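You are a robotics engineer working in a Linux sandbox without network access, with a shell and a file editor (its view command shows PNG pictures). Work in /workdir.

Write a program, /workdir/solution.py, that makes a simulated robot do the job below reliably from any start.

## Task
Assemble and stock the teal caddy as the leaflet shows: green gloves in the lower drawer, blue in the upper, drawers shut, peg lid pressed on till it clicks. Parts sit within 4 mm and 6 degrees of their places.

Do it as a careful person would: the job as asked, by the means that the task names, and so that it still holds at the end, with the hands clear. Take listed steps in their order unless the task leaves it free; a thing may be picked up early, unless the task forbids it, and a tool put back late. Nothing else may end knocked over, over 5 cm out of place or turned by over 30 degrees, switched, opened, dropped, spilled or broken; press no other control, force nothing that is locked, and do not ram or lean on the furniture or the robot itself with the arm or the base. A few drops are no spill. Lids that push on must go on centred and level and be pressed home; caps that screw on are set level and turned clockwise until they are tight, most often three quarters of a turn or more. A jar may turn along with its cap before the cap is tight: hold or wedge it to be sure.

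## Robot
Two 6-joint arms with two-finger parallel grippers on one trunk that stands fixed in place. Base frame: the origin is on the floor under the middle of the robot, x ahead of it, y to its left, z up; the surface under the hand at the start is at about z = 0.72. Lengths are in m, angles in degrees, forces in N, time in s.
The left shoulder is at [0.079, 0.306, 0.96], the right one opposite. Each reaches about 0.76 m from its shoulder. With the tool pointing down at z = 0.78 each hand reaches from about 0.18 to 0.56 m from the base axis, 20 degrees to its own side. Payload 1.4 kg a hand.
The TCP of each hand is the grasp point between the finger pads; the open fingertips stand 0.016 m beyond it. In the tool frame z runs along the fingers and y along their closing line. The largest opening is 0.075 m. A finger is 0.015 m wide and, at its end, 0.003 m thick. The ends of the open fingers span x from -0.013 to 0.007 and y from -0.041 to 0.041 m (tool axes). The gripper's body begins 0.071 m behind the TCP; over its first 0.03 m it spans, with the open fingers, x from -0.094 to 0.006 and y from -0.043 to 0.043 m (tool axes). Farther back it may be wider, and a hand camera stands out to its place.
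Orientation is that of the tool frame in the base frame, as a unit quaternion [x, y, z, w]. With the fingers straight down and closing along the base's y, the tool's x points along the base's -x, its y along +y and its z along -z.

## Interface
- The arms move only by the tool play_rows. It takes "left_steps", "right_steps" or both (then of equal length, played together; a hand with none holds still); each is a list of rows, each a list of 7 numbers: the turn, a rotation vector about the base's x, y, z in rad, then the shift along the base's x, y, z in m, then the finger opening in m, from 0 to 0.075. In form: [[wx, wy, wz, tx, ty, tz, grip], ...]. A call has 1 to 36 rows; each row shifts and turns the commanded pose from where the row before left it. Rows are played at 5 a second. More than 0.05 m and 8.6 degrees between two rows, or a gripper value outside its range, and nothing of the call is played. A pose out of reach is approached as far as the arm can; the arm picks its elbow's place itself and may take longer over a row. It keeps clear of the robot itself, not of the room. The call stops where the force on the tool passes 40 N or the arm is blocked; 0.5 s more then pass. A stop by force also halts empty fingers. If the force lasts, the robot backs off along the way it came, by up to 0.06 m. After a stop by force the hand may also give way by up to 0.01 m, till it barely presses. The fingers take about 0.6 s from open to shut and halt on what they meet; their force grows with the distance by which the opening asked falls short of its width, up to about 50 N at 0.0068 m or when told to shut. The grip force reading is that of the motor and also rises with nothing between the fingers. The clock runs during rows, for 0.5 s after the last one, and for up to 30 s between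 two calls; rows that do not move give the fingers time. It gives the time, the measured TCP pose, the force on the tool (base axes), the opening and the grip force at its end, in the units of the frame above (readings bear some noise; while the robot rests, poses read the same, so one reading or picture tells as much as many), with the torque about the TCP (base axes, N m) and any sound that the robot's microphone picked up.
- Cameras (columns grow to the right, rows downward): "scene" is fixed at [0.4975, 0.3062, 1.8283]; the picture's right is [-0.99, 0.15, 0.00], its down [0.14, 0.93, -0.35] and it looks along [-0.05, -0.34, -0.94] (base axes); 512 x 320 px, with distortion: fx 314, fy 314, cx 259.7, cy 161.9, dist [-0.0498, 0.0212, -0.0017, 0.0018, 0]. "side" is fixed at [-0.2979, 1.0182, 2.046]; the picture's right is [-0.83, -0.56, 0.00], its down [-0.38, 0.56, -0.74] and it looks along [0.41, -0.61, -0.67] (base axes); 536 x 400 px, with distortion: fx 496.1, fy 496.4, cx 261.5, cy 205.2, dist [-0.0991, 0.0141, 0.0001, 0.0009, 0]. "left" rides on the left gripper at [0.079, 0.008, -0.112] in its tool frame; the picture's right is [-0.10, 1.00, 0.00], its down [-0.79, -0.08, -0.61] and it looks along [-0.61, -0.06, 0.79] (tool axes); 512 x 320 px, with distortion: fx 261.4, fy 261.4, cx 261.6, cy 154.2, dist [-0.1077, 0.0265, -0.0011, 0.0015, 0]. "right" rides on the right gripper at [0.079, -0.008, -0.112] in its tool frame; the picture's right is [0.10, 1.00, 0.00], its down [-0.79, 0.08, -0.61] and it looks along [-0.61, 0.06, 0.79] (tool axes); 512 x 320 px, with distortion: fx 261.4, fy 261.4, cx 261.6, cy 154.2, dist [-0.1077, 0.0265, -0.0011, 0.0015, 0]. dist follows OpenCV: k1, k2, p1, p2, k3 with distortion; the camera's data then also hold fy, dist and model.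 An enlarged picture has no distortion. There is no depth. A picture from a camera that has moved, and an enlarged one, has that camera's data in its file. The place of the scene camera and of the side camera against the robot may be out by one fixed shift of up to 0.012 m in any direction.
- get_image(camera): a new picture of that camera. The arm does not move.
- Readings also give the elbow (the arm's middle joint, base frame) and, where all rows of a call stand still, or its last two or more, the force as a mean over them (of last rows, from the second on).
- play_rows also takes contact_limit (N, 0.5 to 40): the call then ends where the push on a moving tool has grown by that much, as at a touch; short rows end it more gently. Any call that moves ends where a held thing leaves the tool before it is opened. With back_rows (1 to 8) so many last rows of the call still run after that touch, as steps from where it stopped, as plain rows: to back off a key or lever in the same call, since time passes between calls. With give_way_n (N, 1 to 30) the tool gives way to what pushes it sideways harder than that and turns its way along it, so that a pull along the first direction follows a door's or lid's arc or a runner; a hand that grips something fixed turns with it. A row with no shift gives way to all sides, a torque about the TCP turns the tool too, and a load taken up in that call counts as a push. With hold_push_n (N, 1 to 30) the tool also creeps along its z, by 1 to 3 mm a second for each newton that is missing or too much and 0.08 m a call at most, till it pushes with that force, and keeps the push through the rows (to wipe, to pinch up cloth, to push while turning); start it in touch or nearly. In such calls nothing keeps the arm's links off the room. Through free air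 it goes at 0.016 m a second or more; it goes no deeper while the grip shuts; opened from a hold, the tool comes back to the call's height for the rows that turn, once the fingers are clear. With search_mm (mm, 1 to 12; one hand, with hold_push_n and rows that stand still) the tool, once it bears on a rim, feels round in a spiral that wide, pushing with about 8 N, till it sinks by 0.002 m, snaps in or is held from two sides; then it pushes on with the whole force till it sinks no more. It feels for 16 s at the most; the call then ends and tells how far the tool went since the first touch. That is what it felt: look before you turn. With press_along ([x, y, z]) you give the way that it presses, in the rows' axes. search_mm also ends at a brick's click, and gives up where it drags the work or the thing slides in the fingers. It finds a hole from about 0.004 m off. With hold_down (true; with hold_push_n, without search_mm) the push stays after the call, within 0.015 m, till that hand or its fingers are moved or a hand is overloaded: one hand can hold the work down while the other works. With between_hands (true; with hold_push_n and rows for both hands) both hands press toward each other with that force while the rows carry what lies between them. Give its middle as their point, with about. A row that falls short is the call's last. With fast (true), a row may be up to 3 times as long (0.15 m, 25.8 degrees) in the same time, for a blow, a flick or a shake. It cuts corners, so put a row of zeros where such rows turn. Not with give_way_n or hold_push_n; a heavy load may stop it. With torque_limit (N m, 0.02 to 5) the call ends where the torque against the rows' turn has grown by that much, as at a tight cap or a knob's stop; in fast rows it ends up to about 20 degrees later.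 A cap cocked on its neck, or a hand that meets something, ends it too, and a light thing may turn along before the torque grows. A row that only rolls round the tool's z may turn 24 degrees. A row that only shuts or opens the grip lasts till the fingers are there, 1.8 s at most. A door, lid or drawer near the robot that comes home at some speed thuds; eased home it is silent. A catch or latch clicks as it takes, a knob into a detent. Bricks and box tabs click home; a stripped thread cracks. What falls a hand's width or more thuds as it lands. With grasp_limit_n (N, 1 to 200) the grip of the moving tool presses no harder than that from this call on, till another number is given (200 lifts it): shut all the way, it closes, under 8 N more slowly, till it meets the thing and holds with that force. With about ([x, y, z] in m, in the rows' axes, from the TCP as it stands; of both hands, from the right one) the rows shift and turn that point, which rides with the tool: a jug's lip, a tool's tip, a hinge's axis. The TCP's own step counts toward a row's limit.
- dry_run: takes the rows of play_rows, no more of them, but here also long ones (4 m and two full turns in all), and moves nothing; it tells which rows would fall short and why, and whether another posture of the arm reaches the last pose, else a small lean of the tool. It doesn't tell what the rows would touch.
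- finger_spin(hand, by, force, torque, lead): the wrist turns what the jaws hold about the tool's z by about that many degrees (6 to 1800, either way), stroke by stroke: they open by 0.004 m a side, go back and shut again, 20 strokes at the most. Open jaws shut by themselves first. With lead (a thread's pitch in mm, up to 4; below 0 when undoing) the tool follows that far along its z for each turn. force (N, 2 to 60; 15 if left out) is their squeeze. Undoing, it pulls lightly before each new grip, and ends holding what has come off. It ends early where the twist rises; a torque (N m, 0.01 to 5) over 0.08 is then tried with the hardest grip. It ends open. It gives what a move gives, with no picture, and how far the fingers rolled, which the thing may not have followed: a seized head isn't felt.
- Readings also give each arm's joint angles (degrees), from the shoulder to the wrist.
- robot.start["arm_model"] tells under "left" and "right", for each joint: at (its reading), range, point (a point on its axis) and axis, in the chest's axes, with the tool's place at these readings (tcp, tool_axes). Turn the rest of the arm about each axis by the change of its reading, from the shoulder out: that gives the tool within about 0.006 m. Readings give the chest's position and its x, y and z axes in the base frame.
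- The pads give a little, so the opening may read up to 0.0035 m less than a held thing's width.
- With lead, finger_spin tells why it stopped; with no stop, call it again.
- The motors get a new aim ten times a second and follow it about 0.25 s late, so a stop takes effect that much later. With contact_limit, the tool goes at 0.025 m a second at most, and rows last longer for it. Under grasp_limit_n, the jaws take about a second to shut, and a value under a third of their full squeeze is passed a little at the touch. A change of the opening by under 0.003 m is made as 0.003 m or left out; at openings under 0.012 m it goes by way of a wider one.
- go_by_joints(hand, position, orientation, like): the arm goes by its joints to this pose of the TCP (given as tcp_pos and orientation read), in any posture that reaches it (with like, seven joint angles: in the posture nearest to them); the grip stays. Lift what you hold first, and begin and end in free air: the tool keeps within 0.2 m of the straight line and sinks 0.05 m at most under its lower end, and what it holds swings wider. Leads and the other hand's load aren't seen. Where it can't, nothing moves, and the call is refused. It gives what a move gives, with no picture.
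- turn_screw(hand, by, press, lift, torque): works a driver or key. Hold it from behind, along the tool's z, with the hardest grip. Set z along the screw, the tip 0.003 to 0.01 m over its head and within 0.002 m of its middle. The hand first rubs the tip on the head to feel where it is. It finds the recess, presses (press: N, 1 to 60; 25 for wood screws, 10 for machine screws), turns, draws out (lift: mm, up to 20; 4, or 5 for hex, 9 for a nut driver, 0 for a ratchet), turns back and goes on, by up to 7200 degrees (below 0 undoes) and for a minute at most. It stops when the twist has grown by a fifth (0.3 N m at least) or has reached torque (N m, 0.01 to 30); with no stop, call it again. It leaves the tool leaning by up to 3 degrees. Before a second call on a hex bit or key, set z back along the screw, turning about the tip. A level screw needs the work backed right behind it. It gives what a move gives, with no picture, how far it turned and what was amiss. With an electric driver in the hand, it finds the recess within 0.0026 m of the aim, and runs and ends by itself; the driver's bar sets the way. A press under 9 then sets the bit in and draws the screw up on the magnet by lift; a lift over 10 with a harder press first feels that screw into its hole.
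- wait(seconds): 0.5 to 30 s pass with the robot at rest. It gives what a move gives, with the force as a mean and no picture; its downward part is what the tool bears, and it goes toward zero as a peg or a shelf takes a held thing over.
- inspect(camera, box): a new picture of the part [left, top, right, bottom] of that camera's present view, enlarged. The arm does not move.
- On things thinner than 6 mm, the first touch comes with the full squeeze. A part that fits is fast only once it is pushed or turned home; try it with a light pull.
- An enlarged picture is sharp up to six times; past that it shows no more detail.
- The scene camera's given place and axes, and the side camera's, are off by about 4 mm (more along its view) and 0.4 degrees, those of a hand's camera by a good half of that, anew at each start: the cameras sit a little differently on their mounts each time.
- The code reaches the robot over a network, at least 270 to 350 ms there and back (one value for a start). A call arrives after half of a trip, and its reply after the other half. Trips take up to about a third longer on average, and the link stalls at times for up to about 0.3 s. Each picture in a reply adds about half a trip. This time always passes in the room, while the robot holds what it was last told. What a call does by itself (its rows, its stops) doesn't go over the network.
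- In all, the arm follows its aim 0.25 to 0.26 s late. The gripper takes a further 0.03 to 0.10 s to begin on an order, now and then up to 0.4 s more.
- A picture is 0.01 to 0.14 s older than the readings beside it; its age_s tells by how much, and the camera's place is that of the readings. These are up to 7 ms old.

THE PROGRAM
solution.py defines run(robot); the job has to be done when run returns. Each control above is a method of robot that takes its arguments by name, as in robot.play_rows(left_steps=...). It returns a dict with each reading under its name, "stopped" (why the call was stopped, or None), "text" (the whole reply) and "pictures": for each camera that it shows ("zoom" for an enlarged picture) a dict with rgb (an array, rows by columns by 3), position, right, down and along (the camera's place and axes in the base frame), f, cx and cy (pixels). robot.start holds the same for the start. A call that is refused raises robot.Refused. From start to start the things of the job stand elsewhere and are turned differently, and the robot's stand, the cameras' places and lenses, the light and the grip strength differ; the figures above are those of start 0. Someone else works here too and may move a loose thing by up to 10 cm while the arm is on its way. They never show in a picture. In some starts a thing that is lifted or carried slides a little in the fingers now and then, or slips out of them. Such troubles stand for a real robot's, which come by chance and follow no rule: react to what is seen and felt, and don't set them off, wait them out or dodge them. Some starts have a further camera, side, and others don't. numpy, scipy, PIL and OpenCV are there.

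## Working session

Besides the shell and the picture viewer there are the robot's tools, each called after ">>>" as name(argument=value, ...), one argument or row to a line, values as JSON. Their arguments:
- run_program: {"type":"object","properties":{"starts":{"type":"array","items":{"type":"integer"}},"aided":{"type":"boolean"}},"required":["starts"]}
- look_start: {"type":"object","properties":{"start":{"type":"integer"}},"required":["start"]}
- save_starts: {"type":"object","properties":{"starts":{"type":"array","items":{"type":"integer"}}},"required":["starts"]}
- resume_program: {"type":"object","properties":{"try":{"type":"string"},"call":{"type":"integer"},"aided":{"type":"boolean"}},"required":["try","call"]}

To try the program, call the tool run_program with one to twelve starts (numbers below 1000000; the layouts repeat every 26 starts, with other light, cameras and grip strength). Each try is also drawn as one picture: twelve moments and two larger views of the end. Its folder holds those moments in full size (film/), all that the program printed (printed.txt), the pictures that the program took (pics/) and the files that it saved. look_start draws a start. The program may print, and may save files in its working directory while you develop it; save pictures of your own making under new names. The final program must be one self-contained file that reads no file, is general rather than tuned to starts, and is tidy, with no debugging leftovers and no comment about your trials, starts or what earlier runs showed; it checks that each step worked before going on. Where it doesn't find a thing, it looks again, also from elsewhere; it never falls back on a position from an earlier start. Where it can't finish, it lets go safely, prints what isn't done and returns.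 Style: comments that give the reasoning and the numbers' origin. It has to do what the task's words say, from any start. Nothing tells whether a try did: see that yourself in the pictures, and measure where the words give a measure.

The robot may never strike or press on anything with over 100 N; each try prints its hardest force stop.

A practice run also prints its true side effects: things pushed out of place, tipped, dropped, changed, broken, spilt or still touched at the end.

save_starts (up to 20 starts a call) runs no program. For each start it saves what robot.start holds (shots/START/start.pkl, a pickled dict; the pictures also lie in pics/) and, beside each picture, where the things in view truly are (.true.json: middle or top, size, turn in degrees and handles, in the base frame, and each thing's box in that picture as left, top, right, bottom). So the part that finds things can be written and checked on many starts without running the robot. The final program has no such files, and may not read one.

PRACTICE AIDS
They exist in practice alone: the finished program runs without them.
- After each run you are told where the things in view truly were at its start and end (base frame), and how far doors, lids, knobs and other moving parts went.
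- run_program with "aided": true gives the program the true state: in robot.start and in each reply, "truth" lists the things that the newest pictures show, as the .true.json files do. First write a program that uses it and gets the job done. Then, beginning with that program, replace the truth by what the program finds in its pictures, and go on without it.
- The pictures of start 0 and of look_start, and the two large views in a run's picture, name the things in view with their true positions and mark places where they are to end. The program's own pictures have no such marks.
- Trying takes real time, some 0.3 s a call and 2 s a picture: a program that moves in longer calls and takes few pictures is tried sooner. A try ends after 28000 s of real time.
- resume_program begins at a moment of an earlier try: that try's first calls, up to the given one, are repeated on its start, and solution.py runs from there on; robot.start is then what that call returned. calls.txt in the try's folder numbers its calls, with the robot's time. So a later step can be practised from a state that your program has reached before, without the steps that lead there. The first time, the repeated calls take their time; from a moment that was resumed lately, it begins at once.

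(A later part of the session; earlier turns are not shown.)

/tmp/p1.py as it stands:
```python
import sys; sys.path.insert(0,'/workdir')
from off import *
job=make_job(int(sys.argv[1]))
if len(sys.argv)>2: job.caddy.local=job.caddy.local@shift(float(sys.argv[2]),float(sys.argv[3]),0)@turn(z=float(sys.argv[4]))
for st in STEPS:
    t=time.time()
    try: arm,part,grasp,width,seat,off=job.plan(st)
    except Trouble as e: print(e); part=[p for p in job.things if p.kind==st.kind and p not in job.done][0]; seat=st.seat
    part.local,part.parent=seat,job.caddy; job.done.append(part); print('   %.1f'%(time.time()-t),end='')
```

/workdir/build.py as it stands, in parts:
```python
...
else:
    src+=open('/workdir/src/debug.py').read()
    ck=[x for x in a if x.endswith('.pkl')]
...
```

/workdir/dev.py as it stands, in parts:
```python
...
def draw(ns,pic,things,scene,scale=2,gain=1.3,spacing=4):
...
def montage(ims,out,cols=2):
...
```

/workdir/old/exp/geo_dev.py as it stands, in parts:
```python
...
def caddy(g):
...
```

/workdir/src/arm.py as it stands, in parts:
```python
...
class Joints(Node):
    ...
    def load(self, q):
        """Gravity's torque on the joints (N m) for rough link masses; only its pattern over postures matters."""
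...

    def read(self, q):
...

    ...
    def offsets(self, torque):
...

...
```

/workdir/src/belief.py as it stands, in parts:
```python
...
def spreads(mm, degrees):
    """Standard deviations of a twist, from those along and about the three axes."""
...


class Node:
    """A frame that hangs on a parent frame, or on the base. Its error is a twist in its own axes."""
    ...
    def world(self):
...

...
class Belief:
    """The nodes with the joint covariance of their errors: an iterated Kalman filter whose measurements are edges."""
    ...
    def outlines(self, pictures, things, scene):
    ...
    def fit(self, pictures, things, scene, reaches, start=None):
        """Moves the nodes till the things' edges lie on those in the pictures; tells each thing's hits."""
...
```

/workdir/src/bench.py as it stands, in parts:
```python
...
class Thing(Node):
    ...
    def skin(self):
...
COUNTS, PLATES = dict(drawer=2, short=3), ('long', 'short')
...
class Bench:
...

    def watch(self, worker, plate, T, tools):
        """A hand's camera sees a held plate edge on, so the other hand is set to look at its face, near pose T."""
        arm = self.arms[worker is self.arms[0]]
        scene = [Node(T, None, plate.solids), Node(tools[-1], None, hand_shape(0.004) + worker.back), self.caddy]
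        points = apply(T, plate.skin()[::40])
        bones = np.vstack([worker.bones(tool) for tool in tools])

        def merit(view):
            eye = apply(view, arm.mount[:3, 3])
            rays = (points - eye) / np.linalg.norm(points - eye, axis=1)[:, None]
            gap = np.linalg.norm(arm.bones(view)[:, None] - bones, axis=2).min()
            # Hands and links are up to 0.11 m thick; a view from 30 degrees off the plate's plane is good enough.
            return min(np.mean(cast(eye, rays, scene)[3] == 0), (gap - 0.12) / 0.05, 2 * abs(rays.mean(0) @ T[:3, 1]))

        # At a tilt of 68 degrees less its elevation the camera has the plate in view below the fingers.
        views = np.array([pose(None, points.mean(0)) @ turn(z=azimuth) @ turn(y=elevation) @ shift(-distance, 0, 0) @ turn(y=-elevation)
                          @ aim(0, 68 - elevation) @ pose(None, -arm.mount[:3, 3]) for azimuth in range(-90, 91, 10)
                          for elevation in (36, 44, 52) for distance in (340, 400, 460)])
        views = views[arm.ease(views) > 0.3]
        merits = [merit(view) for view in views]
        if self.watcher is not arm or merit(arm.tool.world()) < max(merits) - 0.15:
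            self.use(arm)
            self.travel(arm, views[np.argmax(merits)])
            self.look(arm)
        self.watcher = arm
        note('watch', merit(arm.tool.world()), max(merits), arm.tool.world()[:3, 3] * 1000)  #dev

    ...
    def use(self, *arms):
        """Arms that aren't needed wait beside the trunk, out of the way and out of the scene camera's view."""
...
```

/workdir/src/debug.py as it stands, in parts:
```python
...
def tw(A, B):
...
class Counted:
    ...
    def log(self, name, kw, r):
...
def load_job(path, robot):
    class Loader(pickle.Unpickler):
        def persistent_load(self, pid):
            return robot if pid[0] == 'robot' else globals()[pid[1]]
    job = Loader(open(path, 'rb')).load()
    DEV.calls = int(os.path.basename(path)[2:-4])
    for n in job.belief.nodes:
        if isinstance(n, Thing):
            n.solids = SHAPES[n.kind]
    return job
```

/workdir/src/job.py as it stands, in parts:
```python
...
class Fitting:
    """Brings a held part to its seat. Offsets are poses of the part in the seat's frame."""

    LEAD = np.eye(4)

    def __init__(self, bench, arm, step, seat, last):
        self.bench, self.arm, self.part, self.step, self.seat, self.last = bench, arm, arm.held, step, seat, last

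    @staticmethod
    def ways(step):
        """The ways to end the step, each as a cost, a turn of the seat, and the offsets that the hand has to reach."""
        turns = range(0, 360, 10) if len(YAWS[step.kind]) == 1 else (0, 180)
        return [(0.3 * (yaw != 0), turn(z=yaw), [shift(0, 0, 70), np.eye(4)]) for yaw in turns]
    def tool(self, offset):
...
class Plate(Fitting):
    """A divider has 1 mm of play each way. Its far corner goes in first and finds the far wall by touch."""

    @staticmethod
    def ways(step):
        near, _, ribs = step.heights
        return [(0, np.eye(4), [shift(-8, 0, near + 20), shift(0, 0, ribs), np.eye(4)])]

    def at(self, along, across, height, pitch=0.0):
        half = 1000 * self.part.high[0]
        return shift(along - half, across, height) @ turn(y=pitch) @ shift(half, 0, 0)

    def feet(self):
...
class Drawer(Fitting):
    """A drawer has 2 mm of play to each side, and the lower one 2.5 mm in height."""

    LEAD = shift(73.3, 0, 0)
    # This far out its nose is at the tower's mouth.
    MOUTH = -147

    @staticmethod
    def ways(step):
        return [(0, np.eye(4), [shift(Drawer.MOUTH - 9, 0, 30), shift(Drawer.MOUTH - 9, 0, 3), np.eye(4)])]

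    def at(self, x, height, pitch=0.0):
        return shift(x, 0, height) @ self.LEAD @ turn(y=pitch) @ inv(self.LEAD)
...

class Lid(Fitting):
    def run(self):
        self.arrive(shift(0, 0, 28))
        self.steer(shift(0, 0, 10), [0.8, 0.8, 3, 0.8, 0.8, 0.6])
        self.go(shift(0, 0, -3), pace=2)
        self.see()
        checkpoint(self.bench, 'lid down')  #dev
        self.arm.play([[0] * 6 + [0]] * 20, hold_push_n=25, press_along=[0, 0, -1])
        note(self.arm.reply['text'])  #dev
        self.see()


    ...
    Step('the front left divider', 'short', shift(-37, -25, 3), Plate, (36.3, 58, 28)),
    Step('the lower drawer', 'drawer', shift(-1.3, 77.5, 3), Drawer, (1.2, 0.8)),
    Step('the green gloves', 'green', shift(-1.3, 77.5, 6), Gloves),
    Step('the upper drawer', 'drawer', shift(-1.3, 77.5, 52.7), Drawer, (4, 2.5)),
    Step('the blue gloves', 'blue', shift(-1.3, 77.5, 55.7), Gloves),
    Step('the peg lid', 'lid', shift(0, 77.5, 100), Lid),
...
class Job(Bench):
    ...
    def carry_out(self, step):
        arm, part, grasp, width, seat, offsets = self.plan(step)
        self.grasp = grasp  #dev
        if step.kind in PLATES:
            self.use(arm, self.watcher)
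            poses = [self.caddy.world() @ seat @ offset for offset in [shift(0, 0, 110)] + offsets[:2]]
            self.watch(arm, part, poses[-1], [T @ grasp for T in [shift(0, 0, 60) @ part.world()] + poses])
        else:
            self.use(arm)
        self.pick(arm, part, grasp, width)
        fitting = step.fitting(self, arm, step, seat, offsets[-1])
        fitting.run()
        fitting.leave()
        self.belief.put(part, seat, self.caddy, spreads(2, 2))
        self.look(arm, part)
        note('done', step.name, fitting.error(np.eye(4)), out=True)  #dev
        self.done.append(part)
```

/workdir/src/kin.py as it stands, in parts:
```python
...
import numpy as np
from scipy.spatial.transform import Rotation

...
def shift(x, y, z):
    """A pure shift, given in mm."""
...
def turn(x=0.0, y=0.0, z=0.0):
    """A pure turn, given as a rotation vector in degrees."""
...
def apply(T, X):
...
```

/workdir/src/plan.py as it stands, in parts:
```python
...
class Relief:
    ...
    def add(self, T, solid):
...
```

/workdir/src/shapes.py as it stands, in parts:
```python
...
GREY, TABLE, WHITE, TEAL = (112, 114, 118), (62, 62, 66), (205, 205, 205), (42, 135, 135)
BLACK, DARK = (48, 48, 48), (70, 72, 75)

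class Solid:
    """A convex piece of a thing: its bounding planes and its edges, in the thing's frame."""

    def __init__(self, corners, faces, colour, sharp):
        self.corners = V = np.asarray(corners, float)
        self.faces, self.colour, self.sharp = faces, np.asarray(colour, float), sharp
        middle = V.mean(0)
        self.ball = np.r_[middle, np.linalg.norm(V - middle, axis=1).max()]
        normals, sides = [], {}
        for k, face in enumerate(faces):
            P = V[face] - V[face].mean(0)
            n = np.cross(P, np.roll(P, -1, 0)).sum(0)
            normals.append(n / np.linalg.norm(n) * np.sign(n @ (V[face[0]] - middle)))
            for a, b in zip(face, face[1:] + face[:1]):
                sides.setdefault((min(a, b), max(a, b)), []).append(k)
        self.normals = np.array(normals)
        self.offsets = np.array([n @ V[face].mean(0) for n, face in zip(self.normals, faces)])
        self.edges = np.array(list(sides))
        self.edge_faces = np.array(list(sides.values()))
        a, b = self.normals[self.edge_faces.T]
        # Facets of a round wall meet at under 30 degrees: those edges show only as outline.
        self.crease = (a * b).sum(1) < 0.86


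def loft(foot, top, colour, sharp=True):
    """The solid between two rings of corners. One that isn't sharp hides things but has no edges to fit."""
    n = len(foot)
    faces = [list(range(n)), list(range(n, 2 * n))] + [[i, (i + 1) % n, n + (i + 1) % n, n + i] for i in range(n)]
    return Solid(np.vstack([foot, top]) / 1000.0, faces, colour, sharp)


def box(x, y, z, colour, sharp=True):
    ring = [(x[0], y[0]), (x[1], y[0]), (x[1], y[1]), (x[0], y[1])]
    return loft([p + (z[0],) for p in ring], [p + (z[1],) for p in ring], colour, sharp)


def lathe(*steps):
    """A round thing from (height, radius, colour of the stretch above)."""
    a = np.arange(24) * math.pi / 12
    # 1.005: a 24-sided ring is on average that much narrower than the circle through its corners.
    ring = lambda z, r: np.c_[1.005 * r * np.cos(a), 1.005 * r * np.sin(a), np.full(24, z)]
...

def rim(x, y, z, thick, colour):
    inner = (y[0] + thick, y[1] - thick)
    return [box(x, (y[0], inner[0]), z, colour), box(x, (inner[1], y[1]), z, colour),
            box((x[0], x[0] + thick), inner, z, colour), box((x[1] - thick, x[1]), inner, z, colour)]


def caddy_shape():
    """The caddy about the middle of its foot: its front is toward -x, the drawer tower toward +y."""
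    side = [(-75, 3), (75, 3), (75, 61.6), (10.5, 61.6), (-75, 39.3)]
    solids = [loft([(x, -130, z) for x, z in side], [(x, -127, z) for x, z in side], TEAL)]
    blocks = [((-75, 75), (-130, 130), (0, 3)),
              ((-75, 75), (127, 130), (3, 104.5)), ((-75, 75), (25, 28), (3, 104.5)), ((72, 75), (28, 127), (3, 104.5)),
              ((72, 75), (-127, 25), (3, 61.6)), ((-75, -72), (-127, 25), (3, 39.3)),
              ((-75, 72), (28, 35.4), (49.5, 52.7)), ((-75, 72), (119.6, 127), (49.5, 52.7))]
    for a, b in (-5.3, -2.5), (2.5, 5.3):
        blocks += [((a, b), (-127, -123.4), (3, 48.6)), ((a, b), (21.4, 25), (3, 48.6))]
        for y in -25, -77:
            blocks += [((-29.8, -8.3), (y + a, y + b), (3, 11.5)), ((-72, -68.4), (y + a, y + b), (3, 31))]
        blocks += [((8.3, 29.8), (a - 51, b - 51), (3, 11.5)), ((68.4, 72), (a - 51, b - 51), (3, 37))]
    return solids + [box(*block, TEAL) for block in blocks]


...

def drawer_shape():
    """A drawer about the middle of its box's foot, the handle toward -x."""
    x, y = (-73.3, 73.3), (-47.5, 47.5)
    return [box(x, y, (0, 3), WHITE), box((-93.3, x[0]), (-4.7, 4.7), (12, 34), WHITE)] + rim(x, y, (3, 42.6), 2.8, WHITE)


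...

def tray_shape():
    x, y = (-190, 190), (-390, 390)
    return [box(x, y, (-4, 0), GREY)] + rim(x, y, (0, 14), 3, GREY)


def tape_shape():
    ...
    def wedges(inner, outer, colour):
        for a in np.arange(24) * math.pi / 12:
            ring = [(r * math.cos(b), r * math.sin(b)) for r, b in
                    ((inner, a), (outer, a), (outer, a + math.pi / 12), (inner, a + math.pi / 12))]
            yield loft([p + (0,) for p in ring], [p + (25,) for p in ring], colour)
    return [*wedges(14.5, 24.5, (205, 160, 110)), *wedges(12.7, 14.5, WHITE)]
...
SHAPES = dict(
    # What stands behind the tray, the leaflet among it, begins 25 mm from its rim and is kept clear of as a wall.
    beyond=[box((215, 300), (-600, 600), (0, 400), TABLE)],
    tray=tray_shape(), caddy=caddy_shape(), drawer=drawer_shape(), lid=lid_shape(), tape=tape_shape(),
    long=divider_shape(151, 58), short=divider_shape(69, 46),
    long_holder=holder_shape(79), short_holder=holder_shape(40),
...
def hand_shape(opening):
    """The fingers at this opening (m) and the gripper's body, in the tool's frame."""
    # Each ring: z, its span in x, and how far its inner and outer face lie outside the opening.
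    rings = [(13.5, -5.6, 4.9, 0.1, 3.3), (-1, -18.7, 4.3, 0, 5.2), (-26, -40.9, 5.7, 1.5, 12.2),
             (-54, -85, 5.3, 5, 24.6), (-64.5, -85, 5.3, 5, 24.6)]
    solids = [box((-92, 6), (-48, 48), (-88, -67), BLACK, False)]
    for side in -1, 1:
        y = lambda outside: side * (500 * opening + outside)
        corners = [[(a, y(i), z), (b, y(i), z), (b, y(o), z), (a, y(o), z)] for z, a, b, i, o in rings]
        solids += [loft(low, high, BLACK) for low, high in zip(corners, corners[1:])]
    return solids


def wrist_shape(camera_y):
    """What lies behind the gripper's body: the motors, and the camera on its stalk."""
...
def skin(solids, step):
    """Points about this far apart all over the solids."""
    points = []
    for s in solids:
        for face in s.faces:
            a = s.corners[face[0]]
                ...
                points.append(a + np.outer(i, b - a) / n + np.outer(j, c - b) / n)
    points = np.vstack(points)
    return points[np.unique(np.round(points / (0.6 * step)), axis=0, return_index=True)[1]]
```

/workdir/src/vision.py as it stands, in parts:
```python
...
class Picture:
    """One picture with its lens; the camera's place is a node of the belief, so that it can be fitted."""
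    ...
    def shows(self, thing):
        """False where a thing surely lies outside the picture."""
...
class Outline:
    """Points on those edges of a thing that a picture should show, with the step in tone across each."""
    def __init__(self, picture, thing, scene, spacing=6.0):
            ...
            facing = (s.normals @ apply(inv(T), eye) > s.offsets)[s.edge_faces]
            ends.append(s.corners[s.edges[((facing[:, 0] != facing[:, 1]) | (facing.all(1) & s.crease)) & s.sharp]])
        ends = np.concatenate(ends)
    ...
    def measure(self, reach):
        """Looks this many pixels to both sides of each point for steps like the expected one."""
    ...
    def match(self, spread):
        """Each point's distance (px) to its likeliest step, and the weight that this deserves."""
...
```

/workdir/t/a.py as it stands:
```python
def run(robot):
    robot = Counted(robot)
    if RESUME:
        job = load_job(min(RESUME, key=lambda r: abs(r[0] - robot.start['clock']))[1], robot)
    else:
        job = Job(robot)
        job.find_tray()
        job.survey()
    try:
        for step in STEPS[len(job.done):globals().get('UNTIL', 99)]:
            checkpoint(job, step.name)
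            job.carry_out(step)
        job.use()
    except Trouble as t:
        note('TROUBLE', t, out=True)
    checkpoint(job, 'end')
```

```bash
cd /workdir && python3 - <<'EOF'
def sub(f,a,b):
    s=open(f).read(); assert s.count(a)==1,(f,a,s.count(a)); open(f,'w').write(s.replace(a,b))
s=open('src/shapes.py').read()
a=s.index('class Solid:'); b=s.index('def rim(')
s=s[:a]+'''class Solid:
    """A convex piece of a thing: the hull of points given in mm. One that isn't sharp hides things but has no edges to fit."""

    def __init__(self, points, colour, sharp=True):
        hull = ConvexHull(np.asarray(points, float) / 1000)
        self.corners, self.triangles = hull.points[hull.vertices], hull.points[hull.simplices]
        self.colour, self.sharp = np.asarray(colour, float), sharp
        middle = self.corners.mean(0)
        self.ball = np.r_[middle, np.linalg.norm(self.corners - middle, axis=1).max()]
        planes, face = np.unique(hull.equations.round(7) + 0.0, axis=0, return_inverse=True)
        self.normals, self.offsets, face = planes[:, :3], -planes[:, 3], face.ravel()
        i, k = np.nonzero(face[:, None] < face[hull.neighbors])
        self.edges = np.stack([self.triangles[i, k - 1], self.triangles[i, k - 2]], 1)
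        self.edge_faces = np.c_[face[i], face[hull.neighbors[i, k]]]
        a, b = self.normals[self.edge_faces.T]
        # Facets of a round wall meet at 30 degrees or less: those edges show only as outline.
        self.crease = (a * b).sum(1) < 0.8


def box(x, y, z, colour, sharp=True):
    return Solid(list(itertools.product(x, y, z)), colour, sharp)


def rounded(x, y, z, radius):
    """Points on a box whose edges are rounded."""
    a, b = np.radians(np.meshgrid((0, 30, 60, 90), (0, 30, 60, 90))).reshape(2, -1)
    corner = radius * (1 - np.c_[np.cos(a) * np.cos(b), np.sin(a) * np.cos(b), np.sin(b)])
    return np.vstack([np.array(at) + corner * inward for at, inward in
                      zip(itertools.product(x, y, z), itertools.product((1, -1), repeat=3))])


def lathe(*steps):
    """A round thing from (height, radius, colour of the stretch above)."""
    a = np.arange(24) * math.pi / 12
    # 1.005: a 24-sided ring is on average that much narrower than the circle through its corners.
    ring = lambda z, r: np.c_[1.005 * r * np.cos(a), 1.005 * r * np.sin(a), np.full(24, z)]
    return [Solid(np.vstack([ring(*low[:2]), ring(*high[:2])]), low[2]) for low, high in zip(steps, steps[1:]) if high[0] > low[0]]


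'''+s[b:]
s=s.replace("[loft([(x, -130, z) for x, z in side], [(x, -127, z) for x, z in side], TEAL)]","[Solid([(x, y, z) for x, z in side for y in (-130, -127)], TEAL)]")
s=s.replace("yield loft([p + (0,) for p in ring], [p + (25,) for p in ring], colour)","yield Solid([(x, y, z) for x, y in ring for z in (0, 25)], colour)")
s=s.replace("[loft(low, high, BLACK) for low","[Solid(low + high, BLACK) for low")
a=s.index("    for s in solids:\n        for face in s.faces:"); b=s.index("    points = np.vstack(points)")
s=s[:a]+'''    for a, b, c in np.vstack([s.triangles for s in solids]):
        n = int(np.linalg.norm([b - a, c - a, c - b], axis=1).max() / step) + 1
        i, j = np.tril_indices(n + 1)
        points.append(a + np.outer(i, b - a) / n + np.outer(j, c - b) / n)
'''+s[b:]
open('src/shapes.py','w').write(s)
sub('src/kin.py','from scipy.spatial.transform','from scipy.spatial import ConvexHull\nfrom scipy.spatial.transform')
sub('src/vision.py','ends.append(s.corners[s.edges[((facing[:, 0] != facing[:, 1]) | (facing.all(1) & s.crease)) & s.sharp]])','ends.append(s.edges[((facing[:, 0] != facing[:, 1]) | (facing.all(1) & s.crease)) & s.sharp])')
EOF
cat > sf.py <<'EOF'
"""Shape fitting on recorded looks."""
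from off import *
def looks(*dirs):
    out=[]
    for d in dirs:
        with open(f'/workdir/runs/{d}/looks.pkl','rb') as f:
            while True:
                try: L=pickle.load(f)
                except EOFError: break
                L['run']=d; out.append(L)
    return out
def views(LL,kind,least=40,held=None):
    V=[]
    for L in LL:
        if L['name']=='survey': continue
        scene=[Node(T,None,SHAPES[k]) for k,T,h in L['things']]+[Node(T,None,hand_shape(o)) for T,o in L['hands']]
        pics=[Picture(dict(p,rgb=cv2.imdecode(p['rgb'],1)),Node(p['pose'])) for p in L['pics']]
        for n,(k,T,h) in zip(scene,L['things']):
            if k==kind and held in (None,h):
                pp=[p for p in pics if p.shows(n) and Outline(p,n,scene).clear.sum()>=least]
                if pp: V.append((L,pp,scene,n,T,h))
    return V
def score(V,solids,kind=None):
    tot=cnt=0; moves=[]
    for L,pp,scene,n,T,h in V:
        b=Belief(); n.local=T; n.solids=solids
        b.add(n,spreads(2,1) if h else spreads([1.5,1.5,0.5],[0.3,0.3,1]))
        b.fit(pp,[n],scene,(5,3))
        for o in b.outlines(pp,[n],scene):
            o.measure(3); g,w=o.match(1.2); tot+=np.minimum(w[o.clear]/0.5,1).sum(); cnt+=o.clear.sum()
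        moves.append(tw(T,n.local))
    return tot/cnt,cnt,np.array(moves)
def descend(V,f,P,steps,rounds=2):
    best=score(V,f(**P))[0]; print(P,round(best,3))
    for r in range(rounds):
        for k,d in steps.items():
            for sgn in 1,-1:
                moved=False
                while True:
                    Q=dict(P); Q[k]=round(P[k]+sgn*d/(1+r),2); s=score(V,f(**Q))[0]
                    if s<=best+0.001: break
                    P,best,moved=Q,s,True
                if moved: break
        print(P,round(best,3),flush=True)
    return P
def sheet(V,solids,out,picks,scale=1.5):
    ims=[]
    for i in picks:
        L,pp,scene,n,T,h=V[i]; score([V[i]],solids); im=draw(ns,pp[-1],[n],scene,scale); cv2.putText(im,str(L['call']),(3,14),0,.5,(0,255,255)); ims.append(im)
    montage(ims,'/workdir/v/'+out)
EOF
python3 build.py t/a.py && cat > /tmp/f1.py <<'EOF'
import sys; sys.path.insert(0,'/workdir')
from sf import *
LL=looks('020_start21')
def glove(colours):
    def f(r=5,band=23,L=55,W=27.5,H=20):
        P=rounded((-L,L),(-W,W),(0,H),r)
        ends=[(-L,-band),(-band,band),(band,L)]
        return [Solid(np.clip(P,(a,-99,-99),(b,99,99)),c) for (a,b),c in zip(ends,(colours[0],colours[1],colours[0]))]
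    return f
for kind,col in ('green',((155, 205, 165), (35, 125, 55))),('blue',((135, 170, 215), (20, 55, 160))):
    V=views(LL,kind,60); V=[v for v in V if v[0]['call']>175]; print(len(V),[v[0]['call'] for v in V],score(V,SHAPES[kind])[:2])
    P=descend(V,glove(col),dict(r=5,band=23,L=55,W=27.5,H=20),dict(r=1,band=1,L=1,W=.6,H=1))
    print(score(V,glove(col)(**P))[2])
EOF
time python3 /tmp/f1.py
```

```text
Traceback (most recent call last):
  File "/tmp/f1.py", line 11, in <module>
    V=views(LL,kind,60); V=[v for v in V if v[0]['call']>175]; print(len(V),[v[0]['call'] for v in V],score(V,SHAPES[kind])[:2])
                                                                                                      ~~~~~^^^^^^^^^^^^^^^^
  File "/workdir/sf.py", line 28, in score
    b.fit(pp,[n],scene,(5,3))
    ~~~~~^^^^^^^^^^^^^^^^^^^^
  File "/workdir/solution.py", line 619, in fit
    links = [self.relative(o) for o in outlines]
             ~~~~~~~~~~~~~^^^
  File "/workdir/solution.py", line 602, in relative
    return self.slopes(outline.thing) - self.slopes(outline.picture.node)
                                        ~~~~~~~~~~~^^^^^^^^^^^^^^^^^^^^^^
  File "/workdir/solution.py", line 573, in slopes
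    A[:, node.slot] = node.slopes()
    ~^^^^^^^^^^^^^^
ValueError: could not broadcast input array from shape (6,6) into shape (6,1,6)

real	0m1.820s
user	0m1.888s
sys	0m0.124s
```

```bash
cd /workdir && sed -i 's/        b.fit(pp,\[n\],scene,(5,3))/        for p in pp: b.add(p.node,spreads(1e-4,1e-5))\n        b.fit(pp,[n],scene,(5,3))/' sf.py && time python3 /tmp/f1.py
```

```text
6 [177, 179, 183, 185, 187, 190] (np.float64(0.5297654694081142), np.int64(734))
{'r': 5, 'band': 23, 'L': 55, 'W': 27.5, 'H': 20} 0.714
{'r': 6.0, 'band': 23, 'L': 55, 'W': 27.5, 'H': 21.0} 0.766
{'r': 6.5, 'band': 23.5, 'L': 55, 'W': 28.4, 'H': 21.5} 0.837
[[-1.03 -0.14 -0.42  0.01  0.11  0.18]
 [-1.37 -0.01 -0.48  0.    0.09  0.17]
 [-0.4  -0.29 -0.45 -0.06 -0.98 -0.02]
 [-2.37 -0.23  0.31 -0.09 -1.12  0.02]
 [-3.1  -0.39  0.79 -0.06 -0.98  0.05]
 [-1.23 -0.37 -0.25  0.    0.09 -0.11]]
13 [177, 179, 199, 201, 203, 205, 207, 218, 220, 224, 226, 228, 230] (np.float64(0.6164690042955118), np.int64(1256))
{'r': 5, 'band': 23, 'L': 55, 'W': 27.5, 'H': 20} 0.794
{'r': 6.0, 'band': 23, 'L': 54.0, 'W': 28.1, 'H': 22.0} 0.847
{'r': 7.5, 'band': 23.5, 'L': 54.0, 'W': 28.4, 'H': 22.0} 0.872
[[-1.5   0.05 -0.35  0.03 -0.01  0.06]
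 [-1.46  0.22 -0.59  0.02 -0.    0.06]
 [-0.94 -0.49 -0.11 -0.02 -0.   -0.09]
 [-1.16 -0.62 -0.14 -0.02  0.01 -0.21]
 [-1.22 -0.24 -0.08 -0.01  0.   -0.17]
 [-1.08 -0.45 -0.14 -0.02  0.01 -0.14]
 [-0.81 -0.05 -0.17 -0.03  0.04 -0.12]
 [-1.5   0.03 -0.36  0.   -0.02 -0.03]
 [-1.68  0.05 -0.49  0.    0.   -0.06]
 [-1.02 -0.48 -1.15 -0.09  0.08 -0.  ]
 [-1.39 -0.3  -0.08 -0.19 -1.19  0.04]
 [-1.41 -0.3  -0.05 -0.19 -1.26  0.08]
 [-1.47 -0.26 -0.04 -0.18 -1.25  0.07]]
real	0m8.070s
user	0m8.155s
sys	0m0.105s
```

```bash
cd /workdir && cat > /tmp/f2.py <<'EOF'
import sys; sys.path.insert(0,'/workdir')
from sf import *
LL=looks('020_start21')
def cut(P,solids):
    return [Solid(np.clip(P,s.corners.min(0)*1000,s.corners.max(0)*1000),s.colour) for s in solids]
def f(r=3,H=44,t=2.8,L=73.3,W=47.5,hx=93.3,hw=4.7,z0=12,z1=34,hr=1.5,top=0):
    x,y=(-L,L),(-W,W)
    P=rounded(x,y,(0,H+top),r)
    return cut(P,[box(x,y,(0,3),WHITE)]+rim(x,y,(3,H),t,WHITE))+[Solid(rounded((-hx,-L+2),(-hw,hw),(z0,z1),hr),WHITE)]
V=views(LL,'drawer',45); V=V[::2]; print(len(V),[v[0]['call'] for v in V],score(V,SHAPES['drawer'])[:2])
P=descend(V,f,dict(r=3,H=44,t=2.8,L=73.3,W=47.5,hx=93.3,hw=4.7,z0=12,z1=34,hr=1.5,top=0),dict(r=1,H=.8,t=.6,L=.6,W=.6,hx=1,hw=.5,z0=1,z1=1,hr=.6,top=2))
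print(score(V,f(**P))[1:])
sheet(V,f(**P),'a.png',np.linspace(0,len(V)-1,6).astype(int))
EOF
time python3 /tmp/f2.py
```

```text
14 [146, 148, 172, 177, 179, 187, 192, 213, 216, 224, 226, 228, 230, 233] (np.float64(0.513320762233283), np.int64(1435))
{'r': 3, 'H': 44, 't': 2.8, 'L': 73.3, 'W': 47.5, 'hx': 93.3, 'hw': 4.7, 'z0': 12, 'z1': 34, 'hr': 1.5, 'top': 0} 0.556
{'r': 2.0, 'H': 42.4, 't': 2.2, 'L': 72.7, 'W': 47.5, 'hx': 92.3, 'hw': 5.2, 'z0': 12, 'z1': 33.0, 'hr': 1.5, 'top': 0} 0.673
{'r': 1.5, 'H': 42.4, 't': 2.2, 'L': 72.7, 'W': 47.5, 'hx': 92.3, 'hw': 5.2, 'z0': 12, 'z1': 33.5, 'hr': 1.5, 'top': 0} 0.677
(np.int64(1068), array([[-0.02, -0.04,  0.26, -0.03, -0.12, -0.36],
       [ 0.12,  0.09,  0.33,  0.01, -0.14, -0.33],
       [-0.64, -0.25, -0.37, -0.04, -0.35, -0.01],
       [ 0.38, -0.17,  0.31, -0.  , -0.02, -0.01],
       [-0.25, -0.14,  0.06, -0.02, -0.01,  0.26],
       [ 0.29,  0.18,  0.  ,  0.01, -0.05,  0.04],
       [ 0.35, -0.03,  0.14, -0.02, -0.13,  0.04],
       [ 0.15, -0.22, -0.09, -0.05,  0.08, -0.06],
       [ 0.4 , -0.4 , -0.02, -0.  , -0.04,  0.05],
       [ 0.5 , -0.33, -0.05,  0.04, -0.08, -0.08],
       [ 0.61, -0.48, -0.01,  0.04, -0.05, -0.16],
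       [ 0.59, -0.44,  0.04,  0.04, -0.04, -0.13],
       [ 0.49, -0.69, -0.02,  0.04, -0.01, -0.15],
       [ 0.53, -0.45, -0.12,  0.01, -0.05, -0.09]]))
real	0m25.424s
user	0m25.500s
sys	0m0.112s
```

View /workdir/v/a.png

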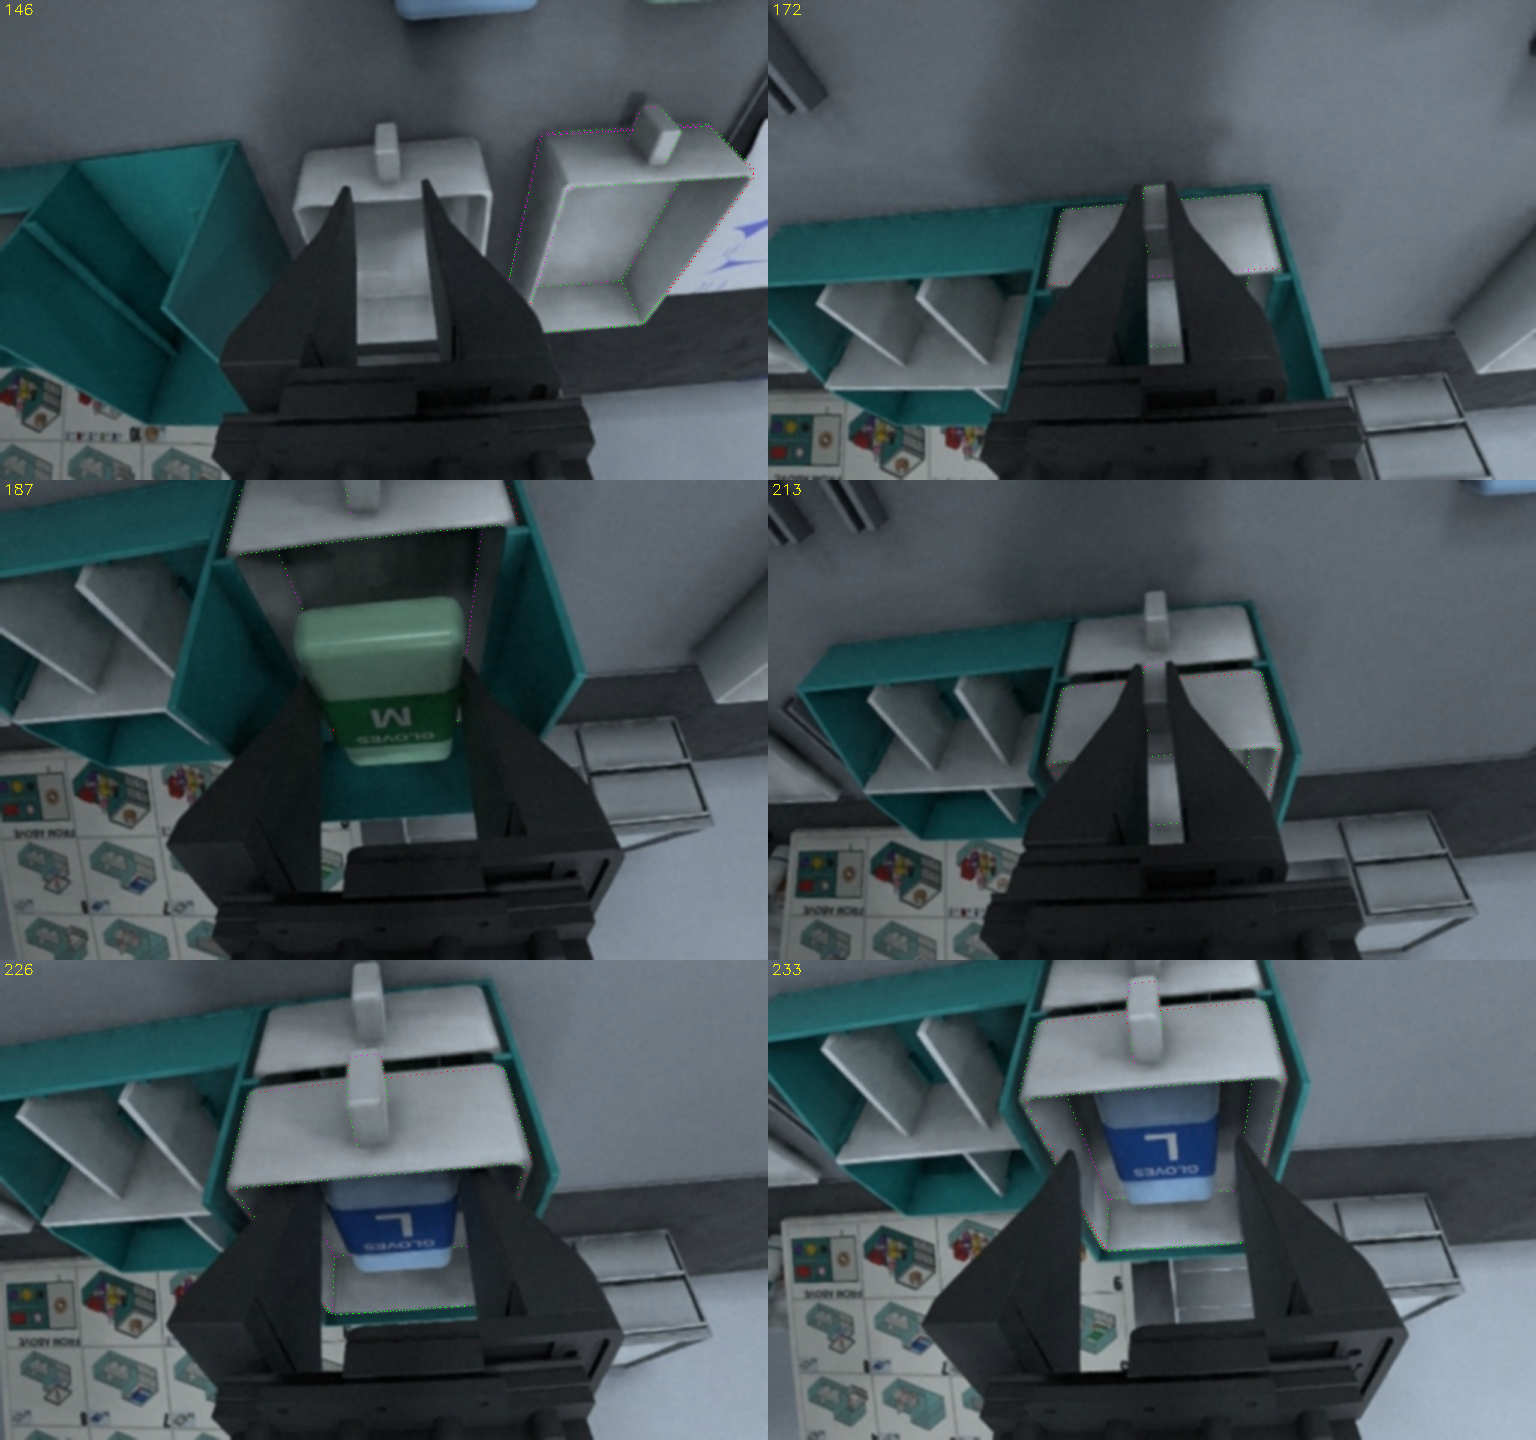

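```bash
cd /workdir && cat >> /tmp/f2.py <<'EOF'
EOF
cat > /tmp/f3.py <<'EOF'
import sys; sys.path.insert(0,'/workdir')
from sf import *
LL=looks('020_start21')
def f(H=42.4,t=2.2,L=72.7,W=47.5,hx=92.3,hw=5,z0=12,z1=33.5,b=0):
    x,y=(-L,L),(-W,W)
    return [box(x,y,(b,3),WHITE),box((-hx,-L),(-hw,hw),(z0,z1),WHITE)]+rim(x,y,(3,H),t,WHITE)
V=views(LL,'drawer',45); V=V[::2]
P=descend(V,f,dict(H=42.4,t=2.2,L=72.7,W=47.5,hx=92.3,hw=5,z0=12,z1=33.5,b=0),dict(H=.8,t=.6,L=.6,W=.6,hx=1,hw=.5,z0=1,z1=1,b=.8))
def cut(P,solids):
    return [Solid(np.clip(P,s.corners.min(0)*1000,s.corners.max(0)*1000),s.colour) for s in solids]
def g(r=1.5,L=75,W=52.5,z0=5,z1=7.6,H=17.2,t=2.8,pr=11,ph=45,ch=3):
    x,y=(-L,L),(-W,W)
    return [box((-71.5,71.5),(-49,49),(0,z0),WHITE)]+cut(rounded(x,y,(z0,H),r),[box(x,y,(z0,z1),WHITE)]+rim(x,y,(z1,H),t,WHITE))+lathe((z1,pr,WHITE),(ph-ch,pr,WHITE),(ph,pr-ch,WHITE))
V=views(LL,'lid',70); V=V[-8:]; print([v[0]['call'] for v in V],score(V,SHAPES['lid'])[:2])
P=descend(V,g,dict(r=1.5,L=75,W=52.5,z0=5,z1=7.6,H=17.2,t=2.8,pr=11,ph=45,ch=3),dict(r=1,L=.6,W=.6,z0=.8,z1=.8,H=.8,t=.6,pr=.4,ph=1,ch=1))
print(score(V,g(**P))[1:])
EOF
time python3 /tmp/f3.py
```

```text
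{'H': 42.4, 't': 2.2, 'L': 72.7, 'W': 47.5, 'hx': 92.3, 'hw': 5, 'z0': 12, 'z1': 33.5, 'b': 0} 0.508
{'H': 43.2, 't': 2.2, 'L': 72.7, 'W': 46.3, 'hx': 92.3, 'hw': 5, 'z0': 12, 'z1': 33.5, 'b': 0} 0.561
{'H': 43.2, 't': 2.2, 'L': 72.4, 'W': 46.3, 'hx': 92.3, 'hw': 5, 'z0': 12, 'z1': 33.5, 'b': 0} 0.57
[199, 205, 207, 236, 238, 243, 245, 247] (np.float64(0.6012612943533977), np.int64(1428))
{'r': 1.5, 'L': 75, 'W': 52.5, 'z0': 5, 'z1': 7.6, 'H': 17.2, 't': 2.8, 'pr': 11, 'ph': 45, 'ch': 3} 0.594
{'r': 2.5, 'L': 76.2, 'W': 54.3, 'z0': 4.2, 'z1': 7.6, 'H': 17.2, 't': 2.8, 'pr': 11, 'ph': 45, 'ch': 4.0} 0.686
{'r': 2.5, 'L': 76.2, 'W': 54.3, 'z0': 4.2, 'z1': 7.6, 'H': 17.2, 't': 2.8, 'pr': 11, 'ph': 45.5, 'ch': 4.0} 0.687
(np.int64(1098), array([[-0.09,  0.13,  0.01, -0.09, -0.03, -0.15],
       [ 0.12,  0.25, -0.01, -0.04, -0.01, -0.02],
       [ 0.05,  0.27, -0.04, -0.02, -0.02,  0.07],
       [ 0.43,  0.5 , -0.09,  0.06,  0.04, -0.28],
       [ 0.47,  0.55, -0.21,  0.08,  0.09, -0.16],
       [ 0.42,  0.77,  0.01, -0.17,  0.13, -0.22],
       [ 0.26,  0.41, -0.11, -0.04,  0.01, -0.25],
       [ 0.34,  0.54,  0.01, -0.21,  0.08, -0.27]]))
real	0m26.202s
user	0m26.268s
sys	0m0.116s
```

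```bash
cd /workdir && python3 -c "
import json
for t in json.load(open('/workdir/shots/12/pics/000_scene.true.json'))['things']: print(t['name'],t['size'],t['foot_top_z'],end='; ')"
python3 - <<'EOF'
def sub(f,a,b):
    s=open(f).read(); assert s.count(a)==1,(f,a,s.count(a)); open(f,'w').write(s.replace(a,b))
s=open('/workdir/src/shapes.py').read()
a=s.index('def drawer_shape'); b=s.index('def tray_shape')
s=s[:a]+'''def trimmed(boxes, radius):
    """Boxes that together make up a larger one, with the edges of that one rounded."""
    spans = [1000 * np.array([s.corners.min(0), s.corners.max(0)]) for s in boxes]
    points = rounded(*zip(np.min(spans, (0, 1)), np.max(spans, (0, 1))), radius)
    return [Solid(np.clip(points, *span), s.colour) for s, span in zip(boxes, spans)]


def drawer_shape():
    """A drawer about the middle of its box's foot, the handle toward -x."""
    x, y = (-72.7, 72.7), (-47.5, 47.5)
    return (trimmed([box(x, y, (0, 3), WHITE)] + rim(x, y, (3, 42.4), 2.2, WHITE), 1.8)
            + trimmed([box((-92.5, -71), (-5, 5), (12, 33.5), WHITE)], 1.5))


def lid_shape():
    x, y = (-76, 76), (-54, 54)
    return (trimmed([box(x, y, (4.3, 7.6), WHITE)] + rim(x, y, (7.6, 17.2), 2.8, WHITE), 2.5)
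            + [box((-71.5, 71.5), (-49, 49), (0, 4.3), WHITE)] + lathe((7.6, 11, WHITE), (41.3, 11, WHITE), (45.3, 7, WHITE)))


def glove_shape(glove, band):
    stretches = ((-55, -23.5), glove), ((-23.5, 23.5), band), ((23.5, 55), glove)
    return trimmed([box(x, (-28.3, 28.3), (0, 21.4), colour) for x, colour in stretches], 7)


'''+s[b:]
open('/workdir/src/shapes.py','w').write(s)
f='/workdir/src/bench.py'
sub(f,'''    def watch(self, worker, plate, T, tools):
        """A hand's camera sees a held plate edge on, so the other hand is set to look at its face, near pose T."""''','''    def watch(self, worker, part, T, tools):
        """A hand's camera can't tell a held part's depth, so the other hand is set to see it from the side, near pose T."""''')
sub(f,"Node(T, None, plate.solids), Node(tools[-1], None, hand_shape(0.004) + worker.back)","Node(T, None, part.solids), Node(tools[-1], None, hand_shape(0.01) + worker.back)")
sub(f,"points = apply(T, plate.skin()[::40])","points = apply(T, np.random.default_rng(0).permutation(part.skin())[:100])")
sub(f,"a view from 30 degrees off the plate's plane is good enough","a view 30 degrees off the worker's own is good enough")
sub(f,"2 * abs(rays.mean(0) @ T[:3, 1]))","2 * abs(rays.mean(0) @ tools[-1][:3, 1]))")
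sub(f,"has the plate in view","has the part in view")
f='/workdir/src/job.py'
sub(f,'''    LEAD = np.eye(4)
''','''    LEAD, WATCHED = np.eye(4), False
''')
sub(f,'''finds the far wall by touch."""
''','''finds the far wall by touch."""

    WATCHED = True
''')
sub(f,"    LEAD = shift(73.3, 0, 0)\n","    LEAD, WATCHED = shift(73, 0, 0), True\n")
sub(f,'''class Lid(Fitting):
''','''class Lid(Fitting):
    WATCHED = True

    @staticmethod
    def ways(step):
        return [(0.3 * (yaw != 0), turn(z=yaw), [shift(0, 0, 50), shift(0, 0, 10), np.eye(4)]) for yaw in (0, 180)]

''')
sub(f,'''        if step.kind in PLATES:
            self.use(arm, self.watcher)
            poses = [self.caddy.world() @ seat @ offset for offset in [shift(0, 0, 110)] + offsets[:2]]
            self.watch(arm, part, poses[-1], [T @ grasp for T in [shift(0, 0, 60) @ part.world()] + poses])''','''        if step.fitting.WATCHED:
            self.use(arm, self.watcher)
            poses = [self.caddy.world() @ seat @ offset for offset in [np.eye(4), shift(0, 0, 70) @ offsets[0]] + offsets[:2]]
            self.watch(arm, part, poses[-1], [T @ grasp for T in [shift(0, 0, 60) @ part.world()] + poses])''')
sub(f,"shift(-1.3, 77.5, 3), Drawer","shift(-0.7, 77.5, 3), Drawer")
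sub(f,"shift(-1.3, 77.5, 52.7), Drawer","shift(-0.7, 77.5, 52.7), Drawer")
sub(f,"shift(-1.3, 77.5, 6), Gloves","shift(-1, 77.5, 6), Gloves")
sub(f,"shift(-1.3, 77.5, 55.7), Gloves","shift(-1, 77.5, 55.7), Gloves")
EOF
python3 build.py t/a.py runs/020_start21/ck233.pkl && python3 /tmp/p1.py 12 | cut -c1-150; sed -n '140,146p;231,234p' runs/020_start21/calls.txt
```

```text
long divider [0.151, 0.004, 0.058] [0.724, 0.782]; short divider [0.004, 0.069, 0.046] [0.724, 0.77]; short divider [0.004, 0.069, 0.046] [0.724, 0.77]; short divider [0.004, 0.069, 0.046] [0.724, 0.77]; white drawer [0.095, 0.166, 0.044] [0.724, 0.768]; white drawer [0.095, 0.166, 0.044] [0.724, 0.768]; green glove bundle [0.055, 0.11, 0.02] [0.724, 0.744]; blue glove bundle [0.055, 0.11, 0.02] [0.724, 0.744]; plaster tape roll [0.049, 0.049, 0.025] [0.724, 0.749]; pink lotion bottle [0.038, 0.038, 0.112] [0.724, 0.836]; red dressing carton [0.056, 0.036, 0.08] [0.724, 0.804]; brown antiseptic bottle [0.029, 0.029, 0.078] [0.724, 0.802]; yellow cotton bud tub [0.039, 0.039, 0.08] [0.724, 0.804]; purple gauze roll [0.035, 0.035, 0.075] [0.724, 0.799]; peg lid [0.105, 0.15, 0.045] [0.724, 0.769]; grey parts tray [0.78, 0.38, 0.018] [0.72, 0.738]; plan the long divider right 0.72 turn 0.00 last [0. 0. 0.] at [-50.   0.  55.] azimuth 0.00 tilt 40.00
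   0.2plan the back divider right 1.34 turn 0.00 last [0. 0. 0.] at [-5.  0. 42.] azimuth 0.00 tilt 35.00
   0.2plan the front right divider right 1.39 turn 0.00 last [0. 0. 0.] at [-5.  0. 42.] azimuth 0.00 tilt 15.00
   0.1plan the front left divider right 1.23 turn 0.00 last [0. 0. 0.] at [-15.   0.  42.] azimuth 0.00 tilt 20.00
   0.1plan the lower drawer left 0.73 turn 0.00 last [0. 0. 0.] at [-96.   0.  32.] azimuth 0.00 tilt 15.00
   0.2plan the green gloves left -0.52 turn 0.00 last [ 0.  0. 52.] at [-45.   0.  22.] azimuth 0.00 tilt 20.00
   0.2plan the upper drawer left 0.74 turn 0.00 last [0. 0. 0.] at [-96.   0.  32.] azimuth 0.00 tilt 15.00
   0.1plan the blue gloves left 1.11 turn 0.00 last [0. 0. 4.] at [-25.   0.  22.] azimuth 0.00 tilt 25.00
   0.1plan the peg lid right 1.30 turn 0.00 last [0. 0. 0.] at [ 0.  0. 33.] azimuth 60.00 tilt 50.00
   0.1plan the tape roll left 1.22 turn 0.00 last [0. 0. 0.] at [ 0.  0. 19.] azimuth -40.00 tilt 35.00
   0.4plan the purple gauze roll right 1.38 turn 0.00 last [0. 0. 0.] at [ 0.  0. 68.] azimuth 70.00 tilt 20.00
   0.3plan the yellow tub right 1.36 turn 0.00 last [0. 0. 0.] at [ 0.  0. 74.] azimuth 60.00 tilt 25.00
   0.3plan the brown bottle right 1.21 turn 0.00 last [0. 0. 0.] at [ 0.  0. 74.] azimuth 80.00 tilt 40.00
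   0.4plan the red carton right 1.14 turn 0.00 last [0. 0. 0.] at [-3.  0. 74.] azimuth 0.00 tilt 60.00
   0.1plan the pink bottle right 1.29 turn 0.00 last [0. 0. 0.] at [  0.   0. 106.] azimuth 30.00 tilt 55.00
   0.2
140 267.2 s inspect
141 269.2 s play_rows
142 271.2 s play_rows
143 271.5 s get_image
144 278.0 s play_rows
145 282.5 s play_rows
146 282.8 s get_image
231 428.6 s play_rows
232 430.6 s play_rows
233 430.9 s get_image
234 438.8 s play_rows
```

>>> resume_program(
  try="020_start21",
  call=233,
  aided=true,
)

```text
start 21: the program crashed; ended at 431 s after 0 calls; force stops 0; side effects: none; picture: runs/021_start21/film.png
truly, at the start (base frame, m): long divider middle [0.57, -0.21, 0.753], turned 0.0 degrees; short divider middle [0.405, -0.07, 0.747], turned -90.0 degrees; short divider middle [0.405, -0.112, 0.747], turned -90.0 degrees; short divider middle [0.405, -0.154, 0.747], turned -90.0 degrees; white drawer middle [0.565, 0.32, 0.746], turned -90.0 degrees; white drawer middle [0.565, 0.193, 0.746], turned -90.0 degrees; green glove bundle middle [0.38, 0.325, 0.734], turned -90.0 degrees; blue glove bundle middle [0.38, 0.23, 0.734], turned -90.0 degrees; plaster tape roll middle [0.355, 0.15, 0.736], turned -90.0 degrees; pink lotion bottle middle [0.43, -0.335, 0.78], turned -90.0 degrees; red dressing carton middle [0.43, -0.255, 0.764], turned -90.0 degrees; brown antiseptic bottle middle [0.345, -0.205, 0.763], turned -90.0 degrees; yellow cotton bud tub middle [0.345, -0.27, 0.764], turned -90.0 degrees; purple gauze roll middle [0.345, -0.34, 0.761], turned -90.0 degrees; peg lid middle [0.575, -0.31, 0.746], turned -90.0 degrees; grey parts tray middle [0.48, -0.005, 0.729], turned -90.0 degrees
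truly, at the end (base frame, m): long divider middle [0.566, -0.068, 0.757], turned 90.0 degrees; short divider middle [0.604, -0.068, 0.751], turned -89.0 degrees; short divider middle [0.529, -0.043, 0.751], turned -90.0 degrees; short divider middle [0.53, -0.095, 0.751], turned -90.0 degrees; white drawer middle [0.555, 0.06, 0.8], turned -90.0 degrees; white drawer middle [0.553, 0.061, 0.75], turned -89.0 degrees; green glove bundle middle [0.558, 0.059, 0.742], turned -91.0 degrees; blue glove bundle middle [0.561, 0.06, 0.792], turned -90.0 degrees; plaster tape roll middle [0.355, 0.15, 0.736], turned -90.0 degrees; pink lotion bottle middle [0.43, -0.335, 0.78], turned -90.0 degrees; red dressing carton middle [0.43, -0.255, 0.764], turned -90.0 degrees; brown antiseptic bottle middle [0.345, -0.205, 0.763], turned -90.0 degrees; yellow cotton bud tub middle [0.345, -0.27, 0.764], turned -90.0 degrees; purple gauze roll middle [0.345, -0.34, 0.761], turned -90.0 degrees; peg lid middle [0.575, -0.31, 0.746], turned -90.0 degrees; teal caddy middle [0.566, -0.017, 0.776], turned -90.0 degrees
Traceback (most recent call last):
  File "solution.py", line 1662, in run
    job.carry_out(step)
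    ~~~~~~~~~~~~~^^^^^^
  File "solution.py", line 1515, in carry_out
    arm, part, grasp, width, seat, offsets = self.plan(step)
                                             ~~~~~~~~~^^^^^^
  File "solution.py", line 1505, in plan
    choice = Choice(arm, part, relief)
  File "solution.py", line 991, in __init__
    rooms[i] = relief.room(picks[i], arm.skin(approach_opening(width)))
                                     ~~~~~~~~^^^^^^^^^^^^^^^^^^^^^^^^^
  File "solution.py", line 792, in skin
    self.skins[key] = np.vstack([skin(hand_shape(key)[1:] + self.back[1:], 0.005),
                                 ~~~~^^^^^^^^^^^^^^^^^^^^^^^^^^^^^^^^^^^^^^^^^^^^
  File "solution.py", line 310, in skin
    for a, b, c in np.vstack([s.triangles for s in solids]):
                              ^^^^^^^^^^^
AttributeError: 'Solid' object has no attribute 'triangles'
```

```bash
cd /workdir; cat > lg.sh <<'EOF'
#!/bin/bash
# lg.sh run [from [to]] : compact log
awk -v a=${2:-0} -v b=${3:-99999} '{ if (match($0,/^\[[0-9]+\]/)) n=substr($0,2,RLENGTH-2)+0; if (n>=a && n<=b) print }' /workdir/runs/$1/log.txt | sed -E 's/  +/ /g; s/\[ /[/g; s/ \]/]/g; s/ lag \[[^]]*\]//; s/ real .*//' | python3 -c "
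import sys,re
for l in sys.stdin:
    l=l.rstrip()
    if ' look ' in l and '$V'=='':
        l=' '.join(w for w in l.split() if ':' not in w or float(w.split(':')[1].split('/')[0])<0.5 or w.startswith('caddy'))
    print(re.sub(r'(\d\.\d)\d+',r'\1',l) if ' look ' not in l else l)
" | cut -c1-220
EOF
chmod +x lg.sh; ./lg.sh 021_start21
```

```text
[233] checkpoint the peg lid
```

```bash
cd /workdir && python3 - <<'EOF'
s=open('src/debug.py').read()
if 'a.back = ' not in s:
    s=s.replace("            n.solids = SHAPES[n.kind]\n","            n.solids = SHAPES[n.kind]\n    for a in job.arms:\n        a.back, a.tool.solids = wrist_shape(1000 * a.mount[1, 3]), hand_shape(a.opening)\n")
open('src/debug.py','w').write(s)
EOF
python3 build.py t/a.py runs/020_start21/ck233.pkl && tail -25 src/debug.py | grep -n "a.back"
```

```text
24:        a.back, a.tool.solids = wrist_shape(1000 * a.mount[1, 3]), hand_shape(a.opening)
```

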